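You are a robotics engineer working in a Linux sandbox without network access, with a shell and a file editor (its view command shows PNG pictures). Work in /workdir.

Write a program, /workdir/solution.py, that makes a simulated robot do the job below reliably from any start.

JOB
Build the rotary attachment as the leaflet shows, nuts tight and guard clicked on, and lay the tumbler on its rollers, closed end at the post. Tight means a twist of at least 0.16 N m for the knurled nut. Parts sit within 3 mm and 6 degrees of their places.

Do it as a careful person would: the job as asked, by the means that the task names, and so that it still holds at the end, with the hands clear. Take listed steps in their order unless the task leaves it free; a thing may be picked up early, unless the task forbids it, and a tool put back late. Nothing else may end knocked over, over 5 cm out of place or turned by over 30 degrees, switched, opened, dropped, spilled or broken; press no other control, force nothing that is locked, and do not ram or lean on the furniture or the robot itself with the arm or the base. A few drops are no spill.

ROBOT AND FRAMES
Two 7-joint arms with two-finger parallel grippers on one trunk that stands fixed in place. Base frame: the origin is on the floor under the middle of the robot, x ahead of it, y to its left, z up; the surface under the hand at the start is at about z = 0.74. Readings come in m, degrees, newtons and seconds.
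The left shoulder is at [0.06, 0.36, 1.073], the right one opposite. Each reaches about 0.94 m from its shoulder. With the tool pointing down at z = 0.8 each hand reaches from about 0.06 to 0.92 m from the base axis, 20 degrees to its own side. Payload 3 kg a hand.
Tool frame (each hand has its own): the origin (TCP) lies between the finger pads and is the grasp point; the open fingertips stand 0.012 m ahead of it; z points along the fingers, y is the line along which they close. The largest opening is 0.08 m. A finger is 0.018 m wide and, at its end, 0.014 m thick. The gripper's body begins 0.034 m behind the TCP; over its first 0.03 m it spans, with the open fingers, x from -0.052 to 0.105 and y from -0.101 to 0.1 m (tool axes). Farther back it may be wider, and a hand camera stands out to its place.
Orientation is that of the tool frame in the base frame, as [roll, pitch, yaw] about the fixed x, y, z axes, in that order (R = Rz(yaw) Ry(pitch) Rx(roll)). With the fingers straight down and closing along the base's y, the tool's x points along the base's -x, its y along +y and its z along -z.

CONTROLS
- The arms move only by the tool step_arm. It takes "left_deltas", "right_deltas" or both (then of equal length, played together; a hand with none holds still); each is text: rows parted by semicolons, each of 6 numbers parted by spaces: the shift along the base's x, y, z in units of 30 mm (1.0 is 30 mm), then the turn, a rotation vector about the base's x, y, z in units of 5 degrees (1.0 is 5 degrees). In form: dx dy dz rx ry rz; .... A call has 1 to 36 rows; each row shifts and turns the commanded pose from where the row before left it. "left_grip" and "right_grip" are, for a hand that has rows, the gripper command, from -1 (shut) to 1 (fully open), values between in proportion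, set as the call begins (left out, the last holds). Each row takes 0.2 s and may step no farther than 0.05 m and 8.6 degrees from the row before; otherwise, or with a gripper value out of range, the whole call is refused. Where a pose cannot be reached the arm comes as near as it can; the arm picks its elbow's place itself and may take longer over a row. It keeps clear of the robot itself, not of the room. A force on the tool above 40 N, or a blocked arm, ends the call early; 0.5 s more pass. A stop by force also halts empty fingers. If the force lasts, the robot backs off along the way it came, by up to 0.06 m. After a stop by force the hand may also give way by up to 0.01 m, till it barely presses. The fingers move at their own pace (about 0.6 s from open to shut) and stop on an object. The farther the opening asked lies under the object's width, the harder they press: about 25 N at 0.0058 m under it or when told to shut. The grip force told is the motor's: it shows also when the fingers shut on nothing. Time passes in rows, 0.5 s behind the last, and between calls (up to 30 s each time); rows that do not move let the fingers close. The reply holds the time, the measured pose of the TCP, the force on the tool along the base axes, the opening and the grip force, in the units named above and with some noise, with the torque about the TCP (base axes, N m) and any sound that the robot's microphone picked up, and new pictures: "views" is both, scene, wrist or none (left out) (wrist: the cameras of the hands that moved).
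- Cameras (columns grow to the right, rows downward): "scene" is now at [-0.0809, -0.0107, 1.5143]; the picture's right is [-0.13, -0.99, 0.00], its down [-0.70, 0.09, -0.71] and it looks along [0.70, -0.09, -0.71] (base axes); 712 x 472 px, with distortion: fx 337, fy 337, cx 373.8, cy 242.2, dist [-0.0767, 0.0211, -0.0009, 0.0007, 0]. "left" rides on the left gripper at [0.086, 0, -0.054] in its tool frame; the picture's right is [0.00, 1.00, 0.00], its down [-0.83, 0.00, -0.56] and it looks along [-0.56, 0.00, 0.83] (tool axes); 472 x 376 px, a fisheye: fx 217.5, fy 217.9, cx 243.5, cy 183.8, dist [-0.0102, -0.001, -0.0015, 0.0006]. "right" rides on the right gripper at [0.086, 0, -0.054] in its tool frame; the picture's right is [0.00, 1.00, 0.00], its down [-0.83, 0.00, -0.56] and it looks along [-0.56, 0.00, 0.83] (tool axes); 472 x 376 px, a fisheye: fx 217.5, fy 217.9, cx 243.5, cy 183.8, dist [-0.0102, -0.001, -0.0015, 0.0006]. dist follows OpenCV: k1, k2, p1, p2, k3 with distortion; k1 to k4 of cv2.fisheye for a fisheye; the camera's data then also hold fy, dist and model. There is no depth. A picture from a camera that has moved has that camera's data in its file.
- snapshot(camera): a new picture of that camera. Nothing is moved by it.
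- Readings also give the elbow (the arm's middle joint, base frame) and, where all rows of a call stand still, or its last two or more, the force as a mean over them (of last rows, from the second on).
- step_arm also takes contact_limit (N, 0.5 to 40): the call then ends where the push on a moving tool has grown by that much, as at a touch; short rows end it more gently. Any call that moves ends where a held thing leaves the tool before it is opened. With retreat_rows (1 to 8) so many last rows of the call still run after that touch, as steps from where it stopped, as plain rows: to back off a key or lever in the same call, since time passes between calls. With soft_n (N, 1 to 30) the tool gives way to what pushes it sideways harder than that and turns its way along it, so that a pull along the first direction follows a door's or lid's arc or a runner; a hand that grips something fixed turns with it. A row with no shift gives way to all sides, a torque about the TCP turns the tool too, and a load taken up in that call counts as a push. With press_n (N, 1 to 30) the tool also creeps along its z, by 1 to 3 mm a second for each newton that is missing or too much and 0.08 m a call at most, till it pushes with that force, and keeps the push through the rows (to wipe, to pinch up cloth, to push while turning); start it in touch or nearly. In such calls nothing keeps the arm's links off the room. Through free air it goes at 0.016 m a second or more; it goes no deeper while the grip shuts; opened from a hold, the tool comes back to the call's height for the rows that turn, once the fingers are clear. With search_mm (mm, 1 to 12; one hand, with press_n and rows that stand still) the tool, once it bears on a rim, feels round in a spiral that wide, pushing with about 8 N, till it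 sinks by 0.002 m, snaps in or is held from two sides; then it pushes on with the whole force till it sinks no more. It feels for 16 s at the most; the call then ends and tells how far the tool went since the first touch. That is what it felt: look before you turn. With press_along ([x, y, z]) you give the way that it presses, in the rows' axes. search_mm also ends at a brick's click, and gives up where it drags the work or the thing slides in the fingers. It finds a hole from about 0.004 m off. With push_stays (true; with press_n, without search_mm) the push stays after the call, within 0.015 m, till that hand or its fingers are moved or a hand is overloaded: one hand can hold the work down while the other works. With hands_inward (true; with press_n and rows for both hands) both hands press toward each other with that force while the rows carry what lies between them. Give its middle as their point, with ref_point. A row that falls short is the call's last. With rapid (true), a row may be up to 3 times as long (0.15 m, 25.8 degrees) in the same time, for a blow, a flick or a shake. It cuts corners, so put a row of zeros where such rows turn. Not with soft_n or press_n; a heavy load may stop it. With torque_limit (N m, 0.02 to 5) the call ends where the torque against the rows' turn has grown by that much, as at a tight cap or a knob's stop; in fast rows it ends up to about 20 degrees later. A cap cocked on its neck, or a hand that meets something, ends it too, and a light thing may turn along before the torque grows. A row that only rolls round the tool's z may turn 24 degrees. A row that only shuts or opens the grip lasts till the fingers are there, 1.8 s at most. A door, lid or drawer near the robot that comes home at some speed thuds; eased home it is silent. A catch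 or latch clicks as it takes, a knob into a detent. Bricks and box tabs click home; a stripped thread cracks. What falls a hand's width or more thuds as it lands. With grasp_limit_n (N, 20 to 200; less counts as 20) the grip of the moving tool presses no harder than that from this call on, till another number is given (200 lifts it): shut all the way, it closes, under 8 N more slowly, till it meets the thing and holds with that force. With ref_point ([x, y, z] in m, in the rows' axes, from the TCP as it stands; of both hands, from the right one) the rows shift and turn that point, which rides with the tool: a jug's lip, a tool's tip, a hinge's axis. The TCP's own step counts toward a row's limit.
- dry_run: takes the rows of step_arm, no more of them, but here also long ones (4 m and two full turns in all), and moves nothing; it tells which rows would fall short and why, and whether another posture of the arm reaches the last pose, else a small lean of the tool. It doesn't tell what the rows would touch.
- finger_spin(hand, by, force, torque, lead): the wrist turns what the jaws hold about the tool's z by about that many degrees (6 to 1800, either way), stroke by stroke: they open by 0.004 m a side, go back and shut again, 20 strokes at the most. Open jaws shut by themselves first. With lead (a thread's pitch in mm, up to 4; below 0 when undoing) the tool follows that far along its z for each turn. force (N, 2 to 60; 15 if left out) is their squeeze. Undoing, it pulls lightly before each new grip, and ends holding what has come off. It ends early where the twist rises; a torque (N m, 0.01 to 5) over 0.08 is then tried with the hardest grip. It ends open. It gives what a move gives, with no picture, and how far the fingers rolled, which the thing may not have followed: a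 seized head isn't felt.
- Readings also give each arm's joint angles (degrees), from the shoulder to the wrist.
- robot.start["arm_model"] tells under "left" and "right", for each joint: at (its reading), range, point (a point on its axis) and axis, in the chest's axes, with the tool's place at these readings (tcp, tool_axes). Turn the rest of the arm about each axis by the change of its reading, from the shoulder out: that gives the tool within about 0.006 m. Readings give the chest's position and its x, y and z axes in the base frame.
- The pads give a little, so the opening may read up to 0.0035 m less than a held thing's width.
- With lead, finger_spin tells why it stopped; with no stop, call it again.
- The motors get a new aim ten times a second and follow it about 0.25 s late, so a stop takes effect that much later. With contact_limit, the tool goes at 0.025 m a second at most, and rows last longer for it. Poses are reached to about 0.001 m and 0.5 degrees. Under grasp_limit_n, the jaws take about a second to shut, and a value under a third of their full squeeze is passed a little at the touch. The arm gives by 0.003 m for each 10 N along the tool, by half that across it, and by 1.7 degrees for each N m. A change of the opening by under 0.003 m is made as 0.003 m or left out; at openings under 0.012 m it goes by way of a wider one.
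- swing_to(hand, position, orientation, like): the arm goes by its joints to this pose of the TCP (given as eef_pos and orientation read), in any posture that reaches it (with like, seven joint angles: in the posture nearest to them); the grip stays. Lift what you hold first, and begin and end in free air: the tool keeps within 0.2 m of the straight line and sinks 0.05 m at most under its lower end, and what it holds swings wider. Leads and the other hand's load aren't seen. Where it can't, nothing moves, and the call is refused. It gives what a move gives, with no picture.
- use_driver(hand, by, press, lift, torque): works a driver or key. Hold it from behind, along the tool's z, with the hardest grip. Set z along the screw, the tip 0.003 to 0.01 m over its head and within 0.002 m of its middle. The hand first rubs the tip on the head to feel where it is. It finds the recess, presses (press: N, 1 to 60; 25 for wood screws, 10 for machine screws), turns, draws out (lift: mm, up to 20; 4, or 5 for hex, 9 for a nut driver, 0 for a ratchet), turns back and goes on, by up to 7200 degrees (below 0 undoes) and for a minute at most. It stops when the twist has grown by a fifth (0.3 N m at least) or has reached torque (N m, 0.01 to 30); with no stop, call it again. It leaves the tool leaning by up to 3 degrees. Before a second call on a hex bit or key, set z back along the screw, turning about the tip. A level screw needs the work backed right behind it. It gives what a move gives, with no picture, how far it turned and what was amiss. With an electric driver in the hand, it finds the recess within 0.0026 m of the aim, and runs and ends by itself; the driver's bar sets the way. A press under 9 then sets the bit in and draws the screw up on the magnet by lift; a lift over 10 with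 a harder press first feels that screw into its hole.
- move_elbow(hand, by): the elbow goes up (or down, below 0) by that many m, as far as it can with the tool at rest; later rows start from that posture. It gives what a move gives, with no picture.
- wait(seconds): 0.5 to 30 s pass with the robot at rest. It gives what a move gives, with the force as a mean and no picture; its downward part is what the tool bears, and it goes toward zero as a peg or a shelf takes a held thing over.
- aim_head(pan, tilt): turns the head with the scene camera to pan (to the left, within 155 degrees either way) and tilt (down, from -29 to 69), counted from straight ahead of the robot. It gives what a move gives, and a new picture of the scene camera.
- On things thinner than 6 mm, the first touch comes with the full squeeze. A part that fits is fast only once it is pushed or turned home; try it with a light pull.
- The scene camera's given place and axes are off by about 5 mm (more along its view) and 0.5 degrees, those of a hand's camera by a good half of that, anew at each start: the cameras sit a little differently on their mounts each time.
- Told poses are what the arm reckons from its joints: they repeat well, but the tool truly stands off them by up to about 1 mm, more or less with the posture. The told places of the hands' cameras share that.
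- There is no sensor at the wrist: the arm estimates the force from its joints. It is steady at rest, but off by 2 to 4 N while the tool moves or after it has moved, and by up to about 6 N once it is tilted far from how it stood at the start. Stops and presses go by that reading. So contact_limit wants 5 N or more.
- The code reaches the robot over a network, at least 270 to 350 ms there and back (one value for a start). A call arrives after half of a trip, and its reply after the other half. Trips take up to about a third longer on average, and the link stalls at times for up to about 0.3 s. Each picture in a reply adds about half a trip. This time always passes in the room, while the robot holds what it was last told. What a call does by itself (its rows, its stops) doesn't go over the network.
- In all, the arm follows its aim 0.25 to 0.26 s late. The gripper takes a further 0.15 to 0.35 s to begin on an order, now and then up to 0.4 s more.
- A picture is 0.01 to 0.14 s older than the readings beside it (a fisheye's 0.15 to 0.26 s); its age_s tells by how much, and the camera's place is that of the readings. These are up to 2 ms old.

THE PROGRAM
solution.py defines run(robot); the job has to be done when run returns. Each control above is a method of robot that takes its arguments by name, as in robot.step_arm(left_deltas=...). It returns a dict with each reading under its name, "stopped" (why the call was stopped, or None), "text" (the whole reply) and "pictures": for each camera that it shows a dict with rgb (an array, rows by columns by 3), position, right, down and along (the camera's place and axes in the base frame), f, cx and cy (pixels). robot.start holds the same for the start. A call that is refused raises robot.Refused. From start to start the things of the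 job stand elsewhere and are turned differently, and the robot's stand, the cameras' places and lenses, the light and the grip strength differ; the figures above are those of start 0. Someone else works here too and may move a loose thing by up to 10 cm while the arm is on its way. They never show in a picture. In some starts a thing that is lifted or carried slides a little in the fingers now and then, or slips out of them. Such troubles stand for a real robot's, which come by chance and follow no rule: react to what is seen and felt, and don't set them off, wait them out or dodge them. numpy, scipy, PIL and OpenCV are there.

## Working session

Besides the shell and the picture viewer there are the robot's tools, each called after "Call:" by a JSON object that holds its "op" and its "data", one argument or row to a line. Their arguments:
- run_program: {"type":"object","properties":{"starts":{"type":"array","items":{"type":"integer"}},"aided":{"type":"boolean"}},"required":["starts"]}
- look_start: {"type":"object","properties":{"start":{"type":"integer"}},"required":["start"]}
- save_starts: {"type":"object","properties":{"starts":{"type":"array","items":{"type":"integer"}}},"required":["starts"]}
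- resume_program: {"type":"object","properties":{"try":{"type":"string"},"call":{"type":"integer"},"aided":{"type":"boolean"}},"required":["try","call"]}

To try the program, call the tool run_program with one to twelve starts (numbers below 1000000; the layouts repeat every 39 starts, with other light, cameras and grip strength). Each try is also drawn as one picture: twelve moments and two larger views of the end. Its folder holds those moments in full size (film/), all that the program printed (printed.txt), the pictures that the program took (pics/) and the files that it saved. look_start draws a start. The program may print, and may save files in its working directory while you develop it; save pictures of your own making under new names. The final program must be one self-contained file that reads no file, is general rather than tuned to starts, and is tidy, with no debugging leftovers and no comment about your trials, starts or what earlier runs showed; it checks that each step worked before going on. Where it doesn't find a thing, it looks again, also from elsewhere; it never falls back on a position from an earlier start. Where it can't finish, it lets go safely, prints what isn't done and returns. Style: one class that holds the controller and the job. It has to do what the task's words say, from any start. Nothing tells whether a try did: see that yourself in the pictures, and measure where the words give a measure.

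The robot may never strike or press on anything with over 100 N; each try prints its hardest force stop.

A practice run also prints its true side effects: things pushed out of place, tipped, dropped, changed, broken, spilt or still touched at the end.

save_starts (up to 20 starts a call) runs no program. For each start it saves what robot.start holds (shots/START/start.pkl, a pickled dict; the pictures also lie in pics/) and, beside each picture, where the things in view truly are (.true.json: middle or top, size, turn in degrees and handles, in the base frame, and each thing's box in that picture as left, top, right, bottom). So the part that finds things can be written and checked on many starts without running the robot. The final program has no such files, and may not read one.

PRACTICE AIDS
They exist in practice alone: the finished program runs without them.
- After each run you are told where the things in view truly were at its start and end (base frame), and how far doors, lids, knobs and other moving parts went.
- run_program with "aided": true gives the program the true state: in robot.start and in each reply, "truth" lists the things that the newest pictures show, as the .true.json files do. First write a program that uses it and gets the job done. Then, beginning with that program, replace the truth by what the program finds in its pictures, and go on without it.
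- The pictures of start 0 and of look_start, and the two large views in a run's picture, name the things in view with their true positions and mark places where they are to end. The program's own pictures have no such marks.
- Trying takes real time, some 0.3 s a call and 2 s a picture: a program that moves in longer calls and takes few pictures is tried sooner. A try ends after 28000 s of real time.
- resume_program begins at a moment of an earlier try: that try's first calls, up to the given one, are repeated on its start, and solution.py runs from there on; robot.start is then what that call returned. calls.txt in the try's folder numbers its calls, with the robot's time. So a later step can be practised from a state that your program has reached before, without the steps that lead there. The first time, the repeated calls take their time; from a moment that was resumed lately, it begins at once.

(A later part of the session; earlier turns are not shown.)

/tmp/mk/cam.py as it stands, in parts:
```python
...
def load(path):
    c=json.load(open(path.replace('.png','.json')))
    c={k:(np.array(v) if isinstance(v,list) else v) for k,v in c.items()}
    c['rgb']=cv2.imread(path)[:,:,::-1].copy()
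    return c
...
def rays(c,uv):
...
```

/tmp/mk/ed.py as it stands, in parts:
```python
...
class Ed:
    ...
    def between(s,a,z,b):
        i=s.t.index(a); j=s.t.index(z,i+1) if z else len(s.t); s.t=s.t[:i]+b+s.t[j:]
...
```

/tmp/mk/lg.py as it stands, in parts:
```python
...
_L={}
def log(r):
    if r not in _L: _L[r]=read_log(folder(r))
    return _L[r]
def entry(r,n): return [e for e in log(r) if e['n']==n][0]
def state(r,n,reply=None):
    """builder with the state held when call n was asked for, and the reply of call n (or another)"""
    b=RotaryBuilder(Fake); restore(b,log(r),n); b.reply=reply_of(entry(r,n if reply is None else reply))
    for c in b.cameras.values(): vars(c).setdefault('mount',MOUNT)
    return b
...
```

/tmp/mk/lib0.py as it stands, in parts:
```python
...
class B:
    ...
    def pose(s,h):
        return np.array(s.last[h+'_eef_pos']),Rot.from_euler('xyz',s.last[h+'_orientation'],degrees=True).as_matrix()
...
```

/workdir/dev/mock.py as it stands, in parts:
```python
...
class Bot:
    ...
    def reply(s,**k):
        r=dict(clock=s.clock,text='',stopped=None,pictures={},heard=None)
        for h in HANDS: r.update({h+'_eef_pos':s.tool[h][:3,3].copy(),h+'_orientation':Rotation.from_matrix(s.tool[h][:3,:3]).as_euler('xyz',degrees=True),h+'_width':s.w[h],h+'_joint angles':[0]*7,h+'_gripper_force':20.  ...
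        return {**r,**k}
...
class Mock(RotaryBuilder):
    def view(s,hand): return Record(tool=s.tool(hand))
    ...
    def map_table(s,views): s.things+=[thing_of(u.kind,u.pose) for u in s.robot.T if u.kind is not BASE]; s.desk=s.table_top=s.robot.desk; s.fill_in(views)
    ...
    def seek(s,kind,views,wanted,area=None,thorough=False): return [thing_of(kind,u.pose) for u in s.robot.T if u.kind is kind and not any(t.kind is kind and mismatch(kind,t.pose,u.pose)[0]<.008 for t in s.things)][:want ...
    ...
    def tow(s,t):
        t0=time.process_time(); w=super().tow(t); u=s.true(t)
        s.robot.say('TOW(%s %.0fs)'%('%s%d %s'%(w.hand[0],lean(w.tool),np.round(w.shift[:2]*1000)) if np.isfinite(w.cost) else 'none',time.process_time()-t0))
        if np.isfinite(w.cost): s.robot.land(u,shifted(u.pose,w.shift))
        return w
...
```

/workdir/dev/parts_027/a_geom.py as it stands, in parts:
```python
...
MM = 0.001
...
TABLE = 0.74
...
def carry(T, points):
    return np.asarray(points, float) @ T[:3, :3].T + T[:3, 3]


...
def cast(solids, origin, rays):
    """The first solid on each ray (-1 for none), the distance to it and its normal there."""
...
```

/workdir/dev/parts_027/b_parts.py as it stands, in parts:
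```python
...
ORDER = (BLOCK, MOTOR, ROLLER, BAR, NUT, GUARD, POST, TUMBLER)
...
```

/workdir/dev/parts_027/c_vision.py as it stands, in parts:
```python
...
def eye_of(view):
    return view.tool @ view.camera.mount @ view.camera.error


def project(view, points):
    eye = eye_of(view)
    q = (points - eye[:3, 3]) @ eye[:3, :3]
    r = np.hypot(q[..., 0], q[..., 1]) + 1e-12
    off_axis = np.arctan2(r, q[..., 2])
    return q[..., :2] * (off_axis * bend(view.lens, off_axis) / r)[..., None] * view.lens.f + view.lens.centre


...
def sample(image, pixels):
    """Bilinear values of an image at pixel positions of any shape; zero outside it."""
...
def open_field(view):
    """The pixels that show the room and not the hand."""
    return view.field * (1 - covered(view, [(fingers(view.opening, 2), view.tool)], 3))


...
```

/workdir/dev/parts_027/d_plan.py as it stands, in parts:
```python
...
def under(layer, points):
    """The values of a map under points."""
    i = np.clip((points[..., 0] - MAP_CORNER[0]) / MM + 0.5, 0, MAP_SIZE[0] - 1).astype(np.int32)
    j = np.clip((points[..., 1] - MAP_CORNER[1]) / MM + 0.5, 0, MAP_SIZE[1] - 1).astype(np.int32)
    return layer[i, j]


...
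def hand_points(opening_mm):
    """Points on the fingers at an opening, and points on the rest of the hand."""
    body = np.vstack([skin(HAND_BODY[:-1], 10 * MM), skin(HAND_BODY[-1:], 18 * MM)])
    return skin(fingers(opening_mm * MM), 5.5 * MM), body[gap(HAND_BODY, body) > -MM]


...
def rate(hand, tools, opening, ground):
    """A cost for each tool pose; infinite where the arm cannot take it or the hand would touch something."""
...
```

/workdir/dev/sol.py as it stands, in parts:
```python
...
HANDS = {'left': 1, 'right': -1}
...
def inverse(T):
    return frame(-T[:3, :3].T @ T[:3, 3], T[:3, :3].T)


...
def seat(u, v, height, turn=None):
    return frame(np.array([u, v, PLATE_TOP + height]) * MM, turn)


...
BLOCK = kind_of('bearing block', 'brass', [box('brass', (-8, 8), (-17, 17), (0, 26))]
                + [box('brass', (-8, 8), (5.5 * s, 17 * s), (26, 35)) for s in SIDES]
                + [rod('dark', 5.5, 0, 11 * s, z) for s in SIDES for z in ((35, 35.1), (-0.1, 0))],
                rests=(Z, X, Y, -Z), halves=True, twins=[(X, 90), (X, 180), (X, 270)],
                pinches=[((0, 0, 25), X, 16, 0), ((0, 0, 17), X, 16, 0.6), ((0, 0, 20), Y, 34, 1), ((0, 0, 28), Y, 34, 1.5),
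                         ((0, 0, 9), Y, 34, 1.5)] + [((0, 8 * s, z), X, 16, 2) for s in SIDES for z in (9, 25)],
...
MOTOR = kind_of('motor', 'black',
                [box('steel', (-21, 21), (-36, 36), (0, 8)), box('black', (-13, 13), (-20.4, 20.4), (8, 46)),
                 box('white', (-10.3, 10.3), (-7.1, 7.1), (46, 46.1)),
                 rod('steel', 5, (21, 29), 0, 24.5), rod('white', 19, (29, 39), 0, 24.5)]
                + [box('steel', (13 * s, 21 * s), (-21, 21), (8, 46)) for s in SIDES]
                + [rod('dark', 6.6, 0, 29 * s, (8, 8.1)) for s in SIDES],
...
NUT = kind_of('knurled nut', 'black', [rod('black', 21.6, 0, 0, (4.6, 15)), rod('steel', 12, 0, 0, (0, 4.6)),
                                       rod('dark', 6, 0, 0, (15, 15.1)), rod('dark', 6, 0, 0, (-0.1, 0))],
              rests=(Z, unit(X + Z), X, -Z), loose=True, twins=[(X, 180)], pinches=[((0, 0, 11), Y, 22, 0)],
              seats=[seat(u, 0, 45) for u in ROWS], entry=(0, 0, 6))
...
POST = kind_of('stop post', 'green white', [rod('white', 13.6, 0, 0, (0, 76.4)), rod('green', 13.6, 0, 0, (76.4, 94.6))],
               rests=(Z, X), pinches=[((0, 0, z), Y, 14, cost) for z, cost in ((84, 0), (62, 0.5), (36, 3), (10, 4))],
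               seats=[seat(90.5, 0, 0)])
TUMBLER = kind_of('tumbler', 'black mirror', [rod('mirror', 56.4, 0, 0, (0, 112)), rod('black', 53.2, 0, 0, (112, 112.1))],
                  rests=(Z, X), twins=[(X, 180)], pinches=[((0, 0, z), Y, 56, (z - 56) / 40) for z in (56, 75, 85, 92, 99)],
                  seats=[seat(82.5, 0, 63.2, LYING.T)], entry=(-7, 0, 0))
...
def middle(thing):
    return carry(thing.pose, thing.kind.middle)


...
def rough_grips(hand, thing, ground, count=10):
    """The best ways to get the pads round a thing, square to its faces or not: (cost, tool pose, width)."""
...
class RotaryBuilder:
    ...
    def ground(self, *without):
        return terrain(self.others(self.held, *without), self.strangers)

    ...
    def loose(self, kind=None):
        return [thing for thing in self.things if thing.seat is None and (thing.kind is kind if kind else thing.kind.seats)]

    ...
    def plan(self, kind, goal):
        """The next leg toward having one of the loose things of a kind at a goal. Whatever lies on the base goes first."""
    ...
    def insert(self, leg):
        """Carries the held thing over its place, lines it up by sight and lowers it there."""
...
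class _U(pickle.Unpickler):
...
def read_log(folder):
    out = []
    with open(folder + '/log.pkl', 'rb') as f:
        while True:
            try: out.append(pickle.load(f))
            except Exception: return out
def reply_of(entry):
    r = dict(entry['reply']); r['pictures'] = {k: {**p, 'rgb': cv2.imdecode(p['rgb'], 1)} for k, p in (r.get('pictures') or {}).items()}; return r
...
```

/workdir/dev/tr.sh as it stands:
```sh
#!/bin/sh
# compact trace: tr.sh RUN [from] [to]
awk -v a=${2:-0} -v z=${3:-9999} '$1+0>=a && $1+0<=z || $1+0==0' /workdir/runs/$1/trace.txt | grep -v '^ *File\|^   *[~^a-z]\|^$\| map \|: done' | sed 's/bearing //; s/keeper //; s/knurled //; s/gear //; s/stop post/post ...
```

```bash
cd /workdir/dev; pkill -f mock.py; cat > mem.py <<'E'
from lg import *
import resource,tracemalloc,sol,types,collections
peak=collections.Counter(); cpu=collections.Counter(); stack=[]
def wrap(name,f):
    def g(*a,**k):
        cur,pk=tracemalloc.get_traced_memory(); tracemalloc.reset_peak()
        if stack: stack[-1][0]=max(stack[-1][0],pk)
        stack.append([0,0]); t0=time.process_time()
        try: return f(*a,**k)
        finally:
            pk,inner=stack.pop(); dt=time.process_time()-t0; pk=max(pk,tracemalloc.get_traced_memory()[1]); peak[name]=max(peak[name],(pk-cur)>>20); cpu[name]+=dt-inner
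            if stack: stack[-1][0]=max(stack[-1][0],pk); stack[-1][1]+=dt
    return g
for n,f in list(vars(sol).items()):
    if isinstance(f,types.FunctionType) and f.__module__=='sol' and n not in ('frame','rot','unit','carry','shifted','inverse','rotvec','angle','middle','turned','sample','project','swing'): setattr(sol,n,wrap(n,f))
def report(tag):
    print(tag,'rss',resource.getrusage(resource.RUSAGE_SELF).ru_maxrss//1024,'traced',tracemalloc.get_traced_memory()[0]>>20,[(k,v) for k,v in peak.most_common(12) if v>25],'| cpu',[(k,round(v,1)) for k,v in cpu.most_common(6)]); peak.clear(); cpu.clear()
tracemalloc.start()
def st(*a):
    b=state(*a); return b
if 'p' in sys.argv[1]:
    b=st('027_start185',48); t=[t for t in b.loose(BLOCK) if middle(t)[1]<.1][0]; t.seat=inverse(b.base.pose)@t.pose
    s=sorted(BLOCK.seats,key=lambda seat: (seat[0, 3] > 0, -(b.base.pose @ seat)[0, 3]))[2]
    print(b.plan(BLOCK,b.base.pose@s).cost); report('plan')
    b=st('026_start181',348); sys.modules['lg']._L.clear(); b.setbacks=b.unrest=0; print(b.plan(POST,b.base.pose@POST.seats[0]).cost); report('post')
    b.tow(b.loose(POST)[0]); report('tow'); sol.rough_grips('left',b.loose(TUMBLER)[0],b.ground()); report('rough')
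if 'v' in sys.argv[1]:
    r='027_start185'; ns=[e['n'] for e in log(r) if 'tour' in e['stack'] and e['reply']['pictures']][:8]; b=st(r,ns[-1]); V=[]
    for n in ns:
        b.reply=reply_of(entry(r,n)); V.append(b.view([h for h in b.reply['pictures'] if h in HANDS][0]))
    sys.modules['lg']._L.clear(); report('views'); b.map_table(V); report('map')
    for k in (MOTOR,TUMBLER,NUT): b.things=[t for t in b.things if t.kind is not k]; b.seek(k,V,3,thorough=True); report('seek '+k.name)
E
OMP_NUM_THREADS=1 python mem.py p > /tmp/a.txt 2>&1 & OMP_NUM_THREADS=1 python mem.py v; wait; cat /tmp/a.txt
```

```text
views rss 143 traced 38 [] | cpu [('view_of', 0.2), ('camera_of', 0.0), ('lens_of', 0.0)]
map rss 310 traced 142 [('table_outlines', 50), ('floor_votes', 48), ('fit', 35), ('relief_of', 32), ('locate', 32), ('from_above', 27)] | cpu [('creases', 6.9), ('edge_offsets', 4.4), ('outline', 3.9), ('cast', 3.7), ('gather', 1.9), ('fit', 1.9)]
seek motor rss 554 traced 144 [('coloured_space', 186), ('surprise', 109), ('cast', 107), ('bend', 32), ('under', 27), ('relief_of', 26), ('locate', 26)] | cpu [('creases', 26.6), ('cast', 17.6), ('best_coloured', 12.9), ('outline', 6.9), ('edge_offsets', 6.7), ('gather', 5.1)]
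seek tumbler rss 554 traced 144 [('coloured_space', 178), ('surprise', 107), ('cast', 105), ('bend', 32), ('under', 27)] | cpu [('cast', 2.0), ('edge_offsets', 1.8), ('outline', 1.7), ('gather', 1.2), ('creases', 1.2), ('coloured_space', 1.0)]
seek knurled nut rss 554 traced 144 [('coloured_space', 178), ('surprise', 99), ('cast', 97), ('bend', 32), ('under', 27)] | cpu [('creases', 4.9), ('edge_offsets', 3.5), ('outline', 3.4), ('cast', 3.0), ('gather', 2.4), ('fit', 1.5)]
10.768995286629934
plan rss 480 traced 17 [('cheapest', 238), ('stances', 238), ('holds', 238), ('grasp_costs', 238), ('eased', 237), ('lowest', 96), ('stopovers', 37), ('relief_of', 32), ('terrain', 32), ('from_above', 27)] | cpu [('gap', 1.4), ('under', 1.1), ('grasps_of', 0.6), ('widened', 0.5), ('holds', 0.4), ('spread_over', 0.3)]
24.3590635519227
post rss 480 traced 10 [('holds', 182), ('grasp_costs', 182), ('stopovers', 182), ('stances', 154), ('eased', 153), ('lowest', 147), ('rate', 119), ('posture', 112), ('bend_of', 82), ('cheapest', 74), ('relief_of', 31), ('terrain', 31)] | cpu [('under', 36.8), ('spread_over', 12.8), ('headroom', 3.5), ('rough_grips', 1.9), ('lowest', 1.6), ('crowding', 1.4)]
tow rss 480 traced 10 [('stances', 52), ('holds', 52), ('grasp_costs', 52), ('lowest', 49)] | cpu [('under', 0.1), ('lowest', 0.0), ('bend_of', 0.0), ('spread_over', 0.0), ('posture', 0.0), ('widened', 0.0)]
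rough rss 480 traced 10 [('rough_grips', 41)] | cpu [('rough_grips', 0.4), ('under', 0.1), ('posture', 0.0), ('spread_over', 0.0), ('pointing', 0.0), ('bend_of', 0.0)]
```

```bash
cd /workdir; sed -n '/^def surprise/,$p' parts/c_vision.py; sed -n '/^def lens_of/,/^def project/p' parts/c_vision.py; sed -n '/^def cast/,/^def gap/p' parts/a_geom.py | tail -28
```

```text
def surprise(view, known, stuffs, table_top):
    """Two pictures: the distance to the known scene, and for each stuff and for any of them, whether it is there (1) or not (-1).

    Where the known scene has that colour itself, or may have any, the pixel tells nothing (0).
    """
    eye, solids = eye_of(view)[:3, 3], gather([(thing.kind.shape, thing.pose) for thing in known])
    pixels = 2.0 * np.moveaxis(np.indices(view.field[::2, ::2].shape)[::-1], 0, -1)
    rays = rays_of(view, pixels)
    index, distance, _ = (layer.reshape(rays.shape[:2] + layer.shape[1:]) for layer in cast(solids, eye, rays.reshape(-1, 3)))
    floor = eye + rays * ((eye[2] - TABLE) / np.maximum(-rays[..., 2:], 1e-3))
    shown = np.where(index >= 0, solids.stuff[index], 'table')
    expected = np.max([(shown == stuff) * likeness(view, stuff)[::2, ::2] for stuff in np.unique(shown)], 0)
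    printed = np.array([thing.kind is LEAFLET for thing in known])[solids.owner[index]]
    expected[np.where(index >= 0, printed, ~under(table_top, floor))] = 1
    likes = [likeness(view, 'pale' if stuff in ('mirror', 'white') else stuff) for stuff in stuffs]
    distance, expected = (cv2.resize(np.float32(layer), view.field.shape[::-1], interpolation=cv2.INTER_NEAREST)
                          for layer in (distance, expected))
    return distance, np.stack([2 * like / (like + expected + 0.15) - 1 for like in (*likes, np.max(likes, 0))], -1)


def coloured_space(grid, stuffs, views, known, table_top):
    """For each point of a grid, from -1 to 1: whether the views show an unknown thing of each stuff there, and of any of them."""
    votes, weights = np.zeros(grid.shape[:3] + (len(stuffs) + 1,), np.float32), np.full(grid.shape[:3], 0.7, np.float32)
    for view in views:
        depth, signs = surprise(view, known, stuffs, table_top)
        pixels, distance = project(view, grid), np.linalg.norm(grid - eye_of(view)[:3, 3], axis=-1)
        weight = sample(open_field(view), pixels) * (distance < sample(depth, pixels)) * np.minimum(2, (0.25 / distance) ** 2)
        votes += weight[..., None] * sample(signs, pixels)
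        weights += weight
    votes /= weights[..., None]
    votes[~under(table_top, grid) | (grid[..., 2] < TABLE)] = -1
    return votes


def tumbled(kind, views, known, area, desk, table_top, chance):
    """Yields likely poses of a thing that lies any old how: those in which it best fills the space that has its colours."""
    stuffs, cell = sorted({solid.stuff for solid in kind.shape} - {'dark'}), 4 * MM
    grid = np.stack(np.meshgrid(*(np.arange(*span, cell) for span in (*area, (TABLE - 2 * MM, TABLE + 0.13))), indexing='ij'), -1)
    votes = coloured_space(grid, stuffs, views, known, table_top)
    inner = [(point, stuffs.index(solid.stuff)) for solid in kind.shape if solid.half.min() > 0.5 * MM
             for point in skin([Record(**{**vars(solid), 'half': solid.half - np.minimum(0.3 * solid.half, 3 * MM)})], 3 * MM)]
    points, layers = (np.array(column) for column in zip(*(inner[i] for i in chance.choice(len(inner), 90))))
    points -= kind.middle
    telling = votes[..., -1] + votes[..., -1 if kind is TUMBLER else stuffs.index(kind.stuffs[0])]
    seeds = ndimage.gaussian_filter(np.maximum(telling, 0), np.clip(kind.radius / 0.02, 1, 2)) * (0.3 + 0.7 * under(desk, grid))
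    while seeds.max() > 0.08:
        seed, turns = grid.reshape(-1, 3)[seeds.argmax()], Rotation.random(5000, chance).as_matrix()
        places = seed - np.einsum('nij,nj->ni', turns, chance.choice(points, len(turns)))
        for wobble in np.geomspace(1, 0.1, 9):
            cells = np.round((points @ turns.transpose(0, 2, 1) + places[:, None] - grid[0, 0, 0]) / cell).astype(int)
            cells = tuple(np.moveaxis(np.clip(cells, 0, np.array(seeds.shape) - 1), -1, 0))
            best = np.argsort(-(votes[(*cells, layers)] + votes[(*cells, -1)]).sum(1))[:40].repeat(40)
            pose = frame(places[best[0]] - turns[best[0]] @ kind.middle, turns[best[0]])
            steps = wobble * chance.normal(size=(len(best), 6)) * chance.random((len(best), 1))
            turns = Rotation.from_rotvec(0.5 * steps[:, :3]).as_matrix() @ turns[best]
            places = places[best] + 0.012 * steps[:, 3:]
        yield pose
        seeds[np.linalg.norm(grid - seed, axis=-1) < kind.radius + 0.03] *= 0.55


def best_coloured(kind, guess, views, known, turns, shifts):
    """Poses near a guess, after one of some turns and one of some shifts each: first those whose surfaces have their colours."""
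    inside = kind.core + 0.85 * (kind.skin[::len(kind.skin) // 90] - kind.core)
    fields, found = [unclaimed(view, known) for view in views], []
    for turn in turns:
        pose, tallies = turned(guess, turn, carry(guess, kind.core)), {}
        solids = gather([(kind.shape, pose)])
        for view, field in zip(views, fields):
            eye = eye_of(view)[:3, 3]
            rays = unit(carry(pose, inside) - eye)
            index, distance, _ = cast(solids, eye, rays)
            for stuff in set(solids.stuff[index[index >= 0]]) - {'dark'}:
                points = (eye + rays * distance[:, None])[(index >= 0) & (solids.stuff[index] == stuff)]
                pixels = project(view, points + shifts[:, None])
                weight = sample(field, pixels) * (0.25 / distance.min()) ** 2
                hits = weight * sample(likeness(view, stuff), pixels)
                tallies[stuff] = tallies.get(stuff, 0) + np.array([hits.sum(1), weight.sum(1)])
        score = np.prod([0.1 + hits / (count + 2) for hits, count in tallies.values()], 0) ** (1 / len(tallies))
        found.append((score.max(), shifted(pose, shifts[score.argmax()])))
    return [pose for _, pose in sorted(found, key=lambda option: -option[0])]


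def lattice(*reaches):
    """Shifts 4 mm apart, up to so many millimetres either way along each axis."""
    return np.array(list(itertools.product(*(range(-reach, reach + 1, 4) for reach in reaches)))) * MM


def lens_of(picture):
    return Record(f=np.array([picture['f'], picture['fy']]), centre=np.array([picture['cx'], picture['cy']]),
                  k=np.array(picture['dist'], float))


def bend(lens, off_axis):
    """The fisheye's ratio of the radius in the picture to the angle from its axis."""
    a2, k = np.minimum(off_axis * off_axis, 2.5), lens.k
    return 1 + a2 * (k[0] + a2 * (k[1] + a2 * (k[2] + a2 * k[3])))


def camera_of(picture, tool):
    """A hand camera: its place on the tool as told, and the error of that, which calibration finds."""
    u, _, v = np.linalg.svd(np.array([picture['right'], picture['down'], picture['along']], float).T)
    return Record(mount=inverse(tool) @ frame(picture['position'], u @ v), error=np.eye(4))


def eye_of(view):
    return view.tool @ view.camera.mount @ view.camera.error


def project(view, points):
    t, face = enter.max(1), enter.argmax(1)
    hits = np.nonzero((t < leave.min(1)) & (t > 0))[0]
    hits = hits[np.argsort(-t[hits])]
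    first = np.full(len(rays), -1)
    first[n[hits]] = hits
    seen = first >= 0
    k = first[seen]
    local = np.eye(3)[face[k]] * -np.sign(d[k])
    curved = is_round[k] & (face[k] < 2)
    local[curved] = unit((o[k] + t[k, None] * d[k]) * [1, 1, 0])[curved]
    index, distance, normal = np.full(len(rays), -1), np.full(len(rays), 9.0), np.zeros((len(rays), 3))
    index[seen], distance[seen], normal[seen] = m[k], t[k], np.einsum('kij,kj->ki', solids.R[m[k]], local)
    return index, distance, normal


def from_above(shape, pose, xs, ys):
    """The height (-1 where there is none) and the stuff of a shape over a grid."""
    eye = pose[:3, 3] + 100 * Z
    grid = np.stack(np.meshgrid(xs, ys, [pose[2, 3]], indexing='ij'), -1).reshape(-1, 3)
    solids = gather([(shape, pose)])
    rays = unit(grid - eye)
    index, distance, _ = cast(solids, eye, rays)
    height = np.where(index >= 0, eye[2] + distance * rays[:, 2], -1)
    stuff = np.where(index >= 0, solids.stuff[index], '')
    return height.reshape(len(xs), -1).astype(np.float32), stuff.reshape(len(xs), -1)


def gap(shape, points):
```

```bash
cd /workdir; cat > /tmp/e1.py <<'E'
import sys; sys.path.insert(0,'/workdir/dev')
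from ed import Ed
with Ed('parts/a_geom.py') as R:
    R("from scipy import ndimage\n","from scipy import ndimage\nfrom scipy.spatial import ConvexHull\n")
    R('''def box(stuff''','''def corners_of(points):
    return points[ConvexHull(points).vertices]


def batches(count, size):
    """Slices that cut so many rows into pieces, to keep the arrays small."""
    return [slice(first, first + size) for first in range(0, count, size)]


def box(stuff''')
    R('''    o = np.einsum('mji,mj->mi', solids.R, origin - solids.at)
''','''    if len(rays) > 6000:
        return tuple(map(np.concatenate, zip(*(cast(solids, origin, rays[rows]) for rows in batches(len(rays), 6000)))))
    o = np.einsum('mji,mj->mi', solids.R, origin - solids.at)
''')
with Ed('parts/b_parts.py') as R:
    R('''skin=points, core=core,
                  middle=(points.min(0) + points.max(0)) / 2, radius=''','''skin=points, core=core,
                  corners=corners_of(points), middle=(points.min(0) + points.max(0)) / 2,
                  radius=''')
with Ed('parts/c_vision.py') as R:
    R.between('''        pixels, distance = project(view, grid), np''','''    votes /= weights''','''        for rows in batches(len(grid), 10):
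            pixels, distance = project(view, grid[rows]), np.linalg.norm(grid[rows] - eye_of(view)[:3, 3], axis=-1)
            weight = sample(open_field(view), pixels) * (distance < sample(depth, pixels)) * np.minimum(2, (0.25 / distance) ** 2)
            votes[rows] += weight[..., None] * sample(signs, pixels)
            weights[rows] += weight
''')
    R('''    votes[~under(table_top, grid) | (grid[..., 2] < TABLE)] = -1''','''    votes[~under(table_top, grid[:, :, :1]) | (grid[..., 2] < TABLE)] = -1''')
    R('''    grid = np.stack(np.meshgrid(*(np.arange(*span, cell) for span in (*area, (TABLE - 2 * MM, TABLE + 0.13))), indexing='ij'), -1)
''','''    axes = [np.arange(*span, cell, dtype=np.float32) for span in (*area, (TABLE - 2 * MM, TABLE + 0.13))]
    grid = np.stack(np.meshgrid(*axes, indexing='ij'), -1)
''')
    R('''np.clip(kind.radius / 0.02, 1, 2)) * (0.3 + 0.7 * under(desk, grid))
''','''np.clip(kind.radius / 0.02, 1, 2))
    seeds *= 0.3 + 0.7 * under(desk, grid[:, :, :1])
''')
with Ed('parts/d_plan.py') as R:
    R('''def lowest(tools, opening):''','''@lru_cache(None)
def hand_corners(opening_mm):
    return [corners_of(points) for points in hand_points(opening_mm)]


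def lowest(tools, opening):''')
    R(".min(1) for points in hand_points(round(opening / MM)))",".min(1) for points in hand_corners(round(opening / MM)))")
    R("    points, core = carry(pose, kind.skin), carry(pose, kind.core)\n    floor = points[:, 2].min()","    points, core = carry(pose, kind.corners), carry(pose, kind.core)\n    floor = points[:, 2].min()")
    R('''    (wrist, stretch, roll), lean = posture''','''    if len(tools) > 20000:
        return np.concatenate([rate(hand, tools[rows], opening, ground) for rows in batches(len(tools), 20000)])
    (wrist, stretch, roll), lean = posture''')
E
python /tmp/e1.py; ./build.sh; cd dev; OMP_NUM_THREADS=1 python mem.py p > /tmp/a.txt 2>&1 & cd dev 2>/dev/null; OMP_NUM_THREADS=1 python mem.py v; wait; cat /tmp/a.txt; python -c "
from off import *
print([(k.name,len(k.skin),len(k.corners)) for k in ORDER],[len(c) for c in hand_corners(30)])"; python mk.py /tmp/md1.txt /tmp/md2.txt | cut -c1-330
```

```text
views rss 144 traced 38 [] | cpu [('view_of', 0.2), ('camera_of', 0.0), ('lens_of', 0.0)]
map rss 308 traced 142 [('table_outlines', 50), ('floor_votes', 48), ('fit', 35)] | cpu [('creases', 6.8), ('edge_offsets', 4.3), ('outline', 3.8), ('cast', 3.8), ('gather', 1.9), ('fit', 1.8)]
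seek motor rss 375 traced 144 [('coloured_space', 51)] | cpu [('creases', 28.2), ('cast', 19.0), ('best_coloured', 13.3), ('outline', 7.4), ('edge_offsets', 7.2), ('gather', 5.4)]
seek tumbler rss 375 traced 144 [('coloured_space', 43)] | cpu [('cast', 2.1), ('outline', 1.9), ('edge_offsets', 1.9), ('creases', 1.4), ('gather', 1.4), ('coloured_space', 0.9)]
seek knurled nut rss 375 traced 144 [('coloured_space', 42)] | cpu [('creases', 5.3), ('edge_offsets', 3.8), ('outline', 3.8), ('cast', 3.4), ('gather', 2.6), ('fit', 1.6)]
10.768995286629934
plan rss 326 traced 17 [] | cpu [('gap', 1.4), ('under', 1.2), ('grasps_of', 0.6), ('widened', 0.6), ('holds', 0.4), ('spread_over', 0.4)]
24.3590635519227
post rss 352 traced 10 [('holds', 80), ('grasp_costs', 80), ('stopovers', 80)] | cpu [('under', 36.9), ('spread_over', 13.2), ('headroom', 3.4), ('rough_grips', 1.9), ('crowding', 1.5), ('holds', 0.8)]
tow rss 352 traced 10 [] | cpu [('under', 0.1), ('bend_of', 0.0), ('spread_over', 0.0), ('posture', 0.0), ('widened', 0.0), ('rate', 0.0)]
rough rss 352 traced 10 [('rough_grips', 41)] | cpu [('rough_grips', 0.4), ('under', 0.1), ('posture', 0.0), ('pointing', 0.0), ('spread_over', 0.0), ('bend_of', 0.0)]
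[('bearing block', 520, 28), ('motor', 2064, 36), ('roller', 1622, 104), ('keeper bar', 492, 32), ('knurled nut', 248, 80), ('gear guard', 912, 8), ('stop post', 468, 32), ('tumbler', 2642, 176)] [12, 40]
L0 ok; L1 d2 s1 cpu127 calls198 t565 FAIL ['DROP(bar up[0.0, 0.0, 1.0] [873, 265, 745])'] TOW(none 0s) TOW(none 0s) TOW(none 0s) TOW(none 0s) TOW(none 0s) TOW(none 0s) TOW(none 0s) TOW(none 0s) TOW(none 0s) TOW(none 0s) TOW(none 0s) ['no hand had room for the keeper bar', 'Not done: keeper bar not in place, knurl']
L2 ok; L3 ok; L4 d2 s1 cpu255 calls277 t781 FAIL ['DROP(nut up[0.0, 0.0, 1.0] [790, 132, 761])'] TOW(none 0s) TOW(none 0s) TOW(none 0s) TOW(none 0s) TOW(none 0s) TOW(none 0s) TOW(none 0s) TOW(none 0s) TOW(none 0s) TOW(none 0s) TOW(none 0s) TOW(none 0s) TOW(none 0s) TOW(none 0s) ['no hand had room for the knurled nut', 'Not done:
L5 ok; L6 ok; L7 d2 s1 cpu192 calls378 t970 OK TOW(l0 [-140.   -0.] 1s) 
L8 ok; L9 ok; L10 d2 s1 cpu142 calls281 t768 FAIL ['DROP(bar up[0.0, 0.0, 1.0] [809, 180, 745])'] TOW(l0 [  4. -25.] 0s) TOW(l0 [ 4. 25.] 0s) TOW(l0 [ -4. -25.] 0s) TOW(l0 [ -4. -25.] 0s) TOW(l0 [ 9. 49.] 0s) TOW(l0 [ -4. -25.] 0s) TOW(l0 [ -4. -25.] 0s) TOW(l0 [10.  0.] 0s) TOW(l0 [ -4. -25.] 0s) TOW(l0 [ 4. 25.] 0s) TOW(l0 [ [
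L11 d2 s1 cpu73 calls347 t883 OK HIT(169 hand post -1 put_away>let_go) 
L12 ok; L13 ok; L14 ok; L15 ok; L16 ok; L17 ok; L18 d2 s1 cpu156 calls190 t512 FAIL ['DROP(bar up[0.0, 0.0, 1.0] [817, -21, 745])'] TOW(none 0s) TOW(none 0s) TOW(none 0s) TOW(none 0s) TOW(none 0s) TOW(none 0s) TOW(none 0s) TOW(none 0s) TOW(none 0s) TOW(none 0s) TOW(none 0s) ['no hand had room for the keeper bar', 'Not done: keep
L0 ok; L1 ok; L2 ok; L3 ok; L4 ok; L5 ok; L6 d2 s2 cpu47 calls368 t914 OK HIT(109 hand roller -5 recover>let_go) 
L7 ok; L8 ok; L9 ok; L10 d2 s2 cpu58 calls338 t884 OK TOW(l0 [-85.  31.] 1s) 
L11 d2 s2 cpu57 calls317 t797 OK HIT(110 hand tumbler -9 recover>let_go) HIT(111 hand tumbler -9 recover>let_go) 
L12 ok; L13 ok; L14 ok; L15 ok; L16 ok; L17 d2 s2 cpu32 calls318 t814 OK HIT(43 hand block -4 recover>let_go) 
L18 ok; L19 d2 s2 cpu110 calls423 t1121 OK TOW(l0 [-24. 138.] 1s) 
L20 ok; L21 d2 s2 cpu24 calls298 t777 OK HIT(53 hand tumbler -22 recover>let_go) HIT(54 hand tumbler -13 recover>let_go) 
L22 ok; L23 d2 s2 cpu70 calls380 t1016 OK REACH(174 put_away>let_go 0.722 -73) REACH(175 look_at>travel 0.727 -72) 
L24 ok; L25 d2 s2 cpu95 calls378 t960 OK HIT(70 hand block -2 recover>let_go) 
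L26 ok; L27 d2 s2 cpu177 calls210 t573 FAIL ['DROP(bar up[1.0, 0.0, 0.0] [798, -59, 761])'] TOW(none 0s) TOW(none 0s) TOW(none 0s) TOW(none 0s) TOW(none 0s) TOW(none 0s) TOW(none 0s) TOW(none 0s) TOW(none 0s) TOW(none 0s) ['no hand had room for the keeper bar', 'Not done: keeper bar not in place, knurl']
L28 ok; L29 ok; L30 ok; 
```

```bash
cd /workdir/dev; sh tr.sh 027_start195 125 240 | grep -v "base(" | cut -c1-150; python lg.py 027_start195 139 150 | cut -c1-200
```

```text
 126 387.3 * the bar is held up 23 mm above its place
 131 398.9 sits(True off 2.0) bar q0.81 [751 23 796] err [-2.2 0. 2.3] yaw 92.8/-87.0 t 0.8/0
 131 398.9 take bar right final cost 1.0 leans [0, 0] tight 0
 132 401.7 see1(True moved 0.8 0) bar q0.89 [595 101 758] err [-0. 0.6 0.2] yaw 89.9/-90.0 t 0.0/0
 136 412.6 held(slid [1.4 0.1 -2.4] 0.0) bar q0.86 [760 -150 829] err [-1.4 1.2 2.7] yaw 93.0/-87.0 t 0.1/0
 138 416.5 * the bar is held up 12 mm above its place
 141 424.2 * the bar is held up 5 mm above its place
 144 432.0 * the bar is held up 5 mm above its place
 147 439.7 * the bar is held up 5 mm above its place
 152 450.0 held(slid [0.4 0. -0.2] 0.0) bar q0.84 [760 -149 827] err [-1.9 0.9 3.4] yaw 92.6/-87.0 t 0.1/0
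 154 454.2 * the bar is held up 4 mm above its place
 157 462.1 * the bar is held up 4 mm above its place
 160 469.9 * the bar is held up 4 mm above its place
 163 477.7 * the bar is held up 4 mm above its place
 167 486.8 * the bar does not go in
 171 497.6 see1(True moved 1.3 0) bar q0.90 [596 99 758] err [-0.3 0.5 0.2] yaw 89.9/-90.0 t 0.0/0
 171 497.6 take bar right final cost 1.1 leans [0, 0] tight 0
 172 499.8 see1(True moved 0.8 0) bar q0.89 [596 100 758] err [0.4 0.7 0.2] yaw 89.9/-90.0 t 0.0/0
 176 510.5 held(slid [1.2 0.1 -2.5] 0.1) bar q0.79 [760 -149 830] err [-1.5 1.2 2. ] yaw 92.8/-87.0 t 0.1/0
 178 514.7 * the bar is held up 11 mm above its place
 181 522.7 * the bar is held up 4 mm above its place
 184 530.5 * the bar is held up 4 mm above its place
 187 538.2 * the bar is held up 4 mm above its place
 192 548.6 held(slid [0. -0. -0.] 0.0) bar q0.78 [761 -148 827] err [-1.1 0.6 2.3] yaw 92.9/-87.0 t 0.1/0
 194 552.9 * the bar is held up 11 mm above its place
 197 560.8 * the bar is held up 5 mm above its place
 200 568.5 * the bar is held up 5 mm above its place
 203 576.2 * the bar is held up 5 mm above its place
 207 585.4 * the bar does not go in
 213 601.3 see1(True moved 3.1 0) bar q0.89 [593 100 758] err [-0.7 0.9 0.2] yaw 89.8/90.0 t 0.0/0
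 218 619.6 see2(True moved 1.0 0) bar q0.81 [594 99 758] err [0.1 0.3 0.2] yaw 89.9/90.0 t 0.0/0
 218 619.6 take bar right final cost 1.6 leans [8, 7] tight 0
 219 622.9 see1(True moved 0.1 0) bar q0.90 [594 99 758] err [0.1 0.2 0.2] yaw 89.8/90.0 t 0.0/0
 223 633.8 held(slid [0.6 0.2 -2.2] 0.1) bar q0.81 [761 -149 830] err [-1.1 0.4 1.7] yaw 93.0/93.0 t 0.2/0
 225 637.5 * the bar is held up 11 mm above its place
 230 648.5 sits(True off 1.3) bar q0.79 [761 -149 796] err [-1. -0.2 2.2] yaw 92.7/93.0 t 0.5/0
 230 648.5 take nut left final cost 0.9 leans [0, 0] tight 0
 232 657.8 see1(True moved 1.1 0) nut q0.85 [555 -22 753] err [0.5 0.6 0.6] yaw -60.0/-52.0 t 0.0/0
 236 667.5 held(slid [0.7 -0. -1.2] 0.0) nut q0.78 [751 24 831] err [-1.8 -0.4 0.8] yaw 3.3/11.0 t 0.1/0
 240 675.1 sits(True off 0.2) nut q0.74 [752 23 812] err [0.2 -0.3 0.3] yaw 3.1/13.0 t 0.4/0
139 421.9 r mount>insert>lower 23 [ 0. -0. -6.  0.  0.  0.] {'contact_limit': 30} -> [ 761.  -148.8  802.3] F [-0.3, 0.8, -1.3] w15.4  
140 422.9 r mount>insert>lower 1 [-0.3  0.5 -1.4  0.   0.   0. ] {} -> [ 761.1 -148.8  802.2] F [-0.6, 0.3, 0.7] w15.4  
141 424.2 r insert>lower>move 1 [ 0.   0.  -4.7  0.   0.   0. ] {'contact_limit': 7} -> [ 761.  -148.8  802.3] F [0.0, -0.4, 0.1] w15.4 stopped in row 1 (right hand): the force on the tool changed by 
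142 429.6 r mount>insert>lower 23 [ 0.  -0.  -5.7  0.   0.   0. ] {'contact_limit': 30} -> [ 761.4 -148.3  802.2] F [-6.1, -2.6, 11.1] w15.4  
143 430.6 r mount>insert>lower 1 [0.4 0.5 5.6 0.  0.  0. ] {} -> [ 761.4 -148.3  802.2] F [-1.2, -1.0, 1.1] w15.4  
144 432.0 r insert>lower>move 1 [ 0.   0.  -4.6  0.   0.   0. ] {'contact_limit': 7} -> [ 761.4 -148.5  802.3] F [0.4, -1.5, -1.1] w15.4 stopped in row 1 (right hand): the force on the tool changed by
145 437.4 r mount>insert>lower 23 [ 0.  -0.  -5.7  0.   0.   0. ] {'contact_limit': 30} -> [ 761.4 -148.2  802.1] F [-6.0, -3.8, 10.9] w15.4  
146 438.4 r mount>insert>lower 1 [0.  0.1 5.5 0.  0.  0. ] {} -> [ 761.4 -148.2  802.1] F [-0.6, -1.9, 1.0] w15.4  
147 439.7 r insert>lower>move 1 [ 0.   0.  -4.5  0.   0.   0. ] {'contact_limit': 7} -> [ 761.3 -148.1  802.2] F [0.1, -1.1, -1.6] w15.4 stopped in row 1 (right hand): the force on the tool changed by
148 445.1 r mount>insert>lower 23 [-0.   0.  -5.6  0.   0.   0. ] {'contact_limit': 30} -> [ 761.5 -148.1  802. ] F [-3.9, -4.2, 7.9] w15.4  
149 446.1 r mount>insert>lower 1 [0.1 0.1 5.4 0.  0.  0. ] {} -> [ 761.2 -148.1  802.1] F [-0.3, -0.7, 0.5] w15.4  
150 447.4 r insert>lower>move 1 [ 0.   0.  -4.4  0.   0.   0. ] {'contact_limit': 7} -> [ 761.2 -148.1  802.2] F [-0.5, -0.8, -1.3] w15.4 stopped in row 1 (right hand): the force on the tool changed b
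```

```bash
cd /workdir/dev; grep -n "^AS_TAKEN\|^SLID\|^SWUNG\|AS_TAKEN =" ../parts/*.py; cat > sh1.py <<'E'
from lg import *
import sol,io,collections
S=collections.defaultdict(list)
for r in sorted(glob.glob('/workdir/runs/02[67]_*')):
    L=read_log(r)
    for e,nx in zip(L,L[1:]):
        if e['stack'].endswith('lower>move') and 'let_go' in nx['stack']:
            st=sol._U(io.BytesIO(e['state'])).load(); k=e['kw']; h='left' if 'left_deltas' in k else 'right'
            z=st['aims'][h][2,3]+sum(float(w.split()[2]) for w in k[h+'_deltas'].split(';'))*.03
            S[st['held'].kind.name].append(round((e['reply'][h+'_eef_pos'][2]-z)*1e3,1))
for k,v in S.items(): print(k,len(v),np.percentile(v,[0,10,50,90]).round(1),sorted(v)[-6:])
E
python sh1.py; sh tr.sh 027_start195 0 30 | grep "map" | cut -c1-110 | head -8;  sh tr.sh 027_start195 0 500 | grep "held(" | cut -c1-110 | awk 'NR%3==0' | head -12
```

```text
../parts/c_vision.py:15:AS_TAKEN = (2 * MM, 0.2 * MM, 0.15 * MM, 0.001, 0.001, 0.002)
../parts/c_vision.py:16:SLID = (2 * MM, 0.2 * MM, 3 * MM, 0.001, 0.001, 0.002)
../parts/c_vision.py:17:SWUNG = (2 * MM, 0.2 * MM, 3 * MM, 0.002, 0.1, 0.002)
bearing block 94 [-0.6  0.1  0.5  1.1] [np.float64(1.2), np.float64(1.2), np.float64(1.3), np.float64(1.3), np.float64(1.4), np.float64(1.9)]
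motor 23 [-0.1  0.2  0.7  1.3] [np.float64(0.9), np.float64(1.0), np.float64(1.2), np.float64(1.3), np.float64(1.4), np.float64(1.6)]
roller 46 [-0.1  0.7  1.4  2.7] [np.float64(2.6), np.float64(2.8), np.float64(2.8), np.float64(2.8), np.float64(2.9), np.float64(3.2)]
keeper bar 46 [-0.3  0.1  0.7  1.6] [np.float64(1.6), np.float64(1.6), np.float64(1.7), np.float64(2.3), np.float64(2.9), np.float64(3.1)]
knurled nut 46 [-0.7 -0.3  0.9  1.5] [np.float64(1.5), np.float64(1.5), np.float64(1.6), np.float64(1.9), np.float64(2.0), np.float64(2.0)]
gear guard 23 [0.6 0.8 1.5 2.3] [np.float64(2.2), np.float64(2.2), np.float64(2.3), np.float64(2.3), np.float64(2.4), np.float64(2.4)]
stop post 22 [1.  1.2 1.5 2.3] [np.float64(1.9), np.float64(2.1), np.float64(2.2), np.float64(2.3), np.float64(2.4), np.float64(2.5)]
tumbler 21 [0.4 0.6 1.4 2.3] [np.float64(2.1), np.float64(2.1), np.float64(2.1), np.float64(2.3), np.float64(2.3), np.float64(2.5)]
 44 149.9 held(slid [-0.9 0. -0.2] 0.0) block q0.75 [790 -148 840] err [1.7 1.2 -0.2] yaw 93.4/-87.0 t 0.0/0
 79 266.2 held(slid [-1. 0. -0.3] 0.0) motor q0.78 [749 74 844] err [0.3 -0.4 -0.5] yaw -87.1/-87.0 t 0.2/0
 91 302.1 held(slid [-0. 0. 0.2] 0.0) roller q0.73 [780 -54 810] err [0.2 -0.1 2.9] yaw -175.9/-177.0 t 90.1/8
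 124 384.0 held(slid [0.8 -0.1 -1.7] 0.0) bar q0.83 [753 24 829] err [-1.4 0.5 2.4] yaw 93.0/-87.0 t 0.1/0
 176 510.5 held(slid [1.2 0.1 -2.5] 0.1) bar q0.79 [760 -149 830] err [-1.5 1.2 2. ] yaw 92.8/-87.0 t 0.1/0
 236 667.5 held(slid [0.7 -0. -1.2] 0.0) nut q0.78 [751 24 831] err [-1.8 -0.4 0.8] yaw 3.3/11.0 t 0.1/0
 388 1053.0 held(slid [0.4 -0.2 -0.1] 0.0) guard q0.78 [749 47 829] err [0.2 0.3 0. ] yaw 93.2/-87.0 t 0.1/0
 423 1165.5 held(slid [0.6 -0. -1.1] 0.0) tumbler q0.60 [755 -49 885] err [-0.5 -0.7 2.5] yaw 3.8/3.0 t 89.9/9
```

```bash
cd /workdir/dev; sh tr.sh 027_start189 183 206 | cut -c1-150; python lg.py 027_start189 190 193 | cut -c1-190; sh tr.sh 027_start190 92 125 | grep -v "base(" | cut -c1-150; python lg.py 027_start193 555 567 | cut -c1-210 | grep click
```

```text
 184 523.8 STOP stopped in row 2 (left hand): the torque grew by the amount asked; the commanded pose is now the measured one
 186 528.3 base(True moved [0. 0.4] 0.16) base q0.58 [742 183 778] err [0.2 -0.8 2.1] yaw -93.1/-93.0 t 0.0/0
 188 532.1 base(True moved [0.3 -0.6] 0.10) base q0.67 [742 183 778] err [0.5 -1.4 2.1] yaw -93.0/-93.0 t 0.0/0
 188 532.1 sits(True off 1.1) nut q0.72 [745 238 806] err [0.1 -0.3 -0.2] yaw -3.0/-60.0 t 0.3/0
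 188 532.1 take nut left final cost 0.8 leans [0, 0] tight 0
 190 542.4 see1(True moved 1.2 0) nut q0.85 [581 178 753] err [0.7 0.5 0.7] yaw -120.1/75.0 t 0.0/0
 193 548.1 * the fingers did not close on the nut as they should
 195 551.6 take nut left final cost 0.8 leans [0, 0] tight 0
 196 553.6 see1(False moved 0.0 0) nut q0.03 [581 178 753] err [3.7 -29.5 0.7] yaw -120.1/75.0 t 0.0/0
 198 562.6 see2(False moved 0.0 0) nut q0.16 [581 178 753] err [3.7 -29.5 0.7] yaw -120.1/75.0 t 0.0/0
 198 562.6 * the nut is not where it was; looking for it
 203 584.5 see2(True moved 0.7 0) nut q0.83 [577 208 753] err [-0.4 0. 0.7] yaw 0.3/75.0 t 0.0/0
 203 584.5 take nut left final cost 1.2 leans [0, 0] tight 0
 204 589.5 see1(True moved 0.5 0) nut q0.83 [576 209 753] err [-0.5 0.5 0.7] yaw -44.7/75.0 t 0.0/0
190 542.4 l take>take>travel 4 [-3.  -1.1 -0.9  0.  -0.  -3.7] {'left_grip': -0.2, 'views': 'wrist'} -> [580.2 177.2 814.1] F [1.4, -0.3, -1.6] w32.2  
191 544.0 l take>take>home_in 2 [  0.4   1.2 -20.    0.   -0.   -0.1] {} -> [580.4 178.6 794.7] F [0.5, 0.1, -0.6] w32.2  
192 546.6 l take>take>move 8 [  0.1  -0.  -35.1   0.   -0.    0. ] {'contact_limit': 9} -> [580.8 179.3 759.1] F [0.4, 0.0, 0.2] w32.2  
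193 548.1 l take>take>grip 1 [0. 0. 0. 0. 0. 0.] {'left_grip': -1.0} -> [580.7 179.2 759.1] F [0.4, 0.0, 0.0] w0.0  
 93 335.6 sits(True off 0.9) motor q0.73 [825 212 778] err [-0.2 -0.8 1.2] yaw -92.3/-92.0 t 0.7/0
 93 335.6 take roller left final cost 17.1 leans [22, 24] tight 1
 95 357.8 see1(True moved 1.7 0) roller q0.76 [782 -151 762] err [0. 0.2 -0.8] yaw -0.5/-90.0 t 90.9/90
 100 376.3 held(slid [-4.2 0.6 6.3] 8.8) roller q0.88 [845 85 829] err [-0.5 1. 0.1] yaw -140.2/177.0 t 98.7/99
 100 376.3 * the hand has no room to bring the roller home as it is held
 105 394.2 see1(True moved 2.8 0) roller q0.82 [744 358 755] err [-0.5 -0.7 1.2] yaw 30.0/-60.0 t 90.0/91
 105 394.2 take roller left final cost 6.0 leans [7, 9] tight 0
 106 405.6 see1(True moved 0.3 0) roller q0.77 [744 358 755] err [-0.7 -0.9 1.2] yaw -150.1/-60.0 t 90.0/91
 110 418.5 held(slid [0.9 0.2 2.8] 3.7) roller q0.63 [844 85 834] err [0.2 1.5 0.5] yaw 17.9/178.0 t 93.6/93
 111 420.8 held(slid [0. -0.1 0.2] 0.2) roller q0.61 [843 86 809] err [-0.2 1.6 0.7] yaw -1.6/178.0 t 90.1/90
 115 429.0 sits(True off 0.5) roller q0.70 [844 85 784] err [-0.4 0.5 0.2] yaw -1.5/178.0 t 90.2/90
 115 429.0 take roller right final cost 12.7 leans [1, 30] tight 1
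 117 450.1 see1(True moved 2.9 0) roller q0.70 [782 -208 762] err [0.3 0.5 -1.3] yaw -0.2/-90.0 t 90.9/90
 121 461.5 held(slid [0.8 -0. -2.8] 0.0) roller q0.63 [794 85 839] err [-0.8 -1.9 0.6] yaw 178.0/178.0 t 90.1/89
 122 463.9 held(slid [0. 0. -0.2] 0.0) roller q0.68 [795 85 797] err [-0.7 -1.8 1.2] yaw 177.6/177.0 t 90.2/89
 124 467.4 * the roller is held up 3 mm above its place
555 1530.5 l click>travel 4 [ 54.2   3.4 -31.5  -0.5 -12.4   2.6] {'left_grip': -1.0} -> [852.4 150.1 836.9] F [-1.5, 2.8, 4.6] w0.0  
556 1531.5 l click>grip 1 [0. 0. 0. 0. 0. 0.] {'left_grip': -1.0} -> [852.4 150.1 836.9] F [-1.8, 2.8, 4.6] w0.0  
557 1532.5 l click>home_in 1 [ -0.1   0.  -10.1  -0.    0.    0. ] {} -> [851.6 150.2 826.5] F [-1.5, 3.2, 3.2] w0.0  
558 1536.2 l click>move 17 [  0.1   0.  -22.   -0.    0.    0. ] {'contact_limit': 23} -> [852.6 150.  824.2] F [-0.9, 2.3, 4.9] w0.0 stopped in row 14 (left hand): the force on the tool changed by as muc 
559 1538.1 l click>move 5 [ 0.7 -0.2 55.  -0.1 -0.2 -0. ] {} -> [852.5 150.3 877.9] F [1.0, 2.5, -1.9] w0.0  
560 1540.0 l click 2 [0. 0. 0. 0. 0. 0.] {'left_grip': 0.25, 'views': 'wrist'} -> [852.4 150.3 878.1] F [1.1, 2.2, -1.8] w49.8  
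563 1546.0 l click>travel 4 [ -1.   -0.9 -95.3   0.1   0.1 -15. ] {'left_grip': -1.0} -> [852.  149.7 838.1] F [-1.5, 1.9, 3.4] w0.0  
564 1547.1 l click>grip 1 [0. 0. 0. 0. 0. 0.] {'left_grip': -1.0} -> [852.  149.4 837.8] F [-1.5, 1.9, 3.3] w0.0  
565 1548.2 l click>home_in 1 [ -0.1  -0.1 -10.    0.    0.    0. ] {} -> [852.3 149.2 828.6] F [-0.8, 2.4, 2.2] w0.0  
566 1552.3 l click>move 20 [ -0.2   0.  -26.1   0.    0.    0. ] {'contact_limit': 26} -> [852.4 148.8 822.9] F [0.3, 2.5, 1.4] w0.0 stopped in row 16 (left hand): the force on the tool changed by as muc 
567 1554.2 l click>move 5 [ 0.7 -0.5 55.  -0.2 -0.1 -0.1] {} -> [852.  149.  877.8] F [1.9, 1.7, 0.4] w0.0  
```

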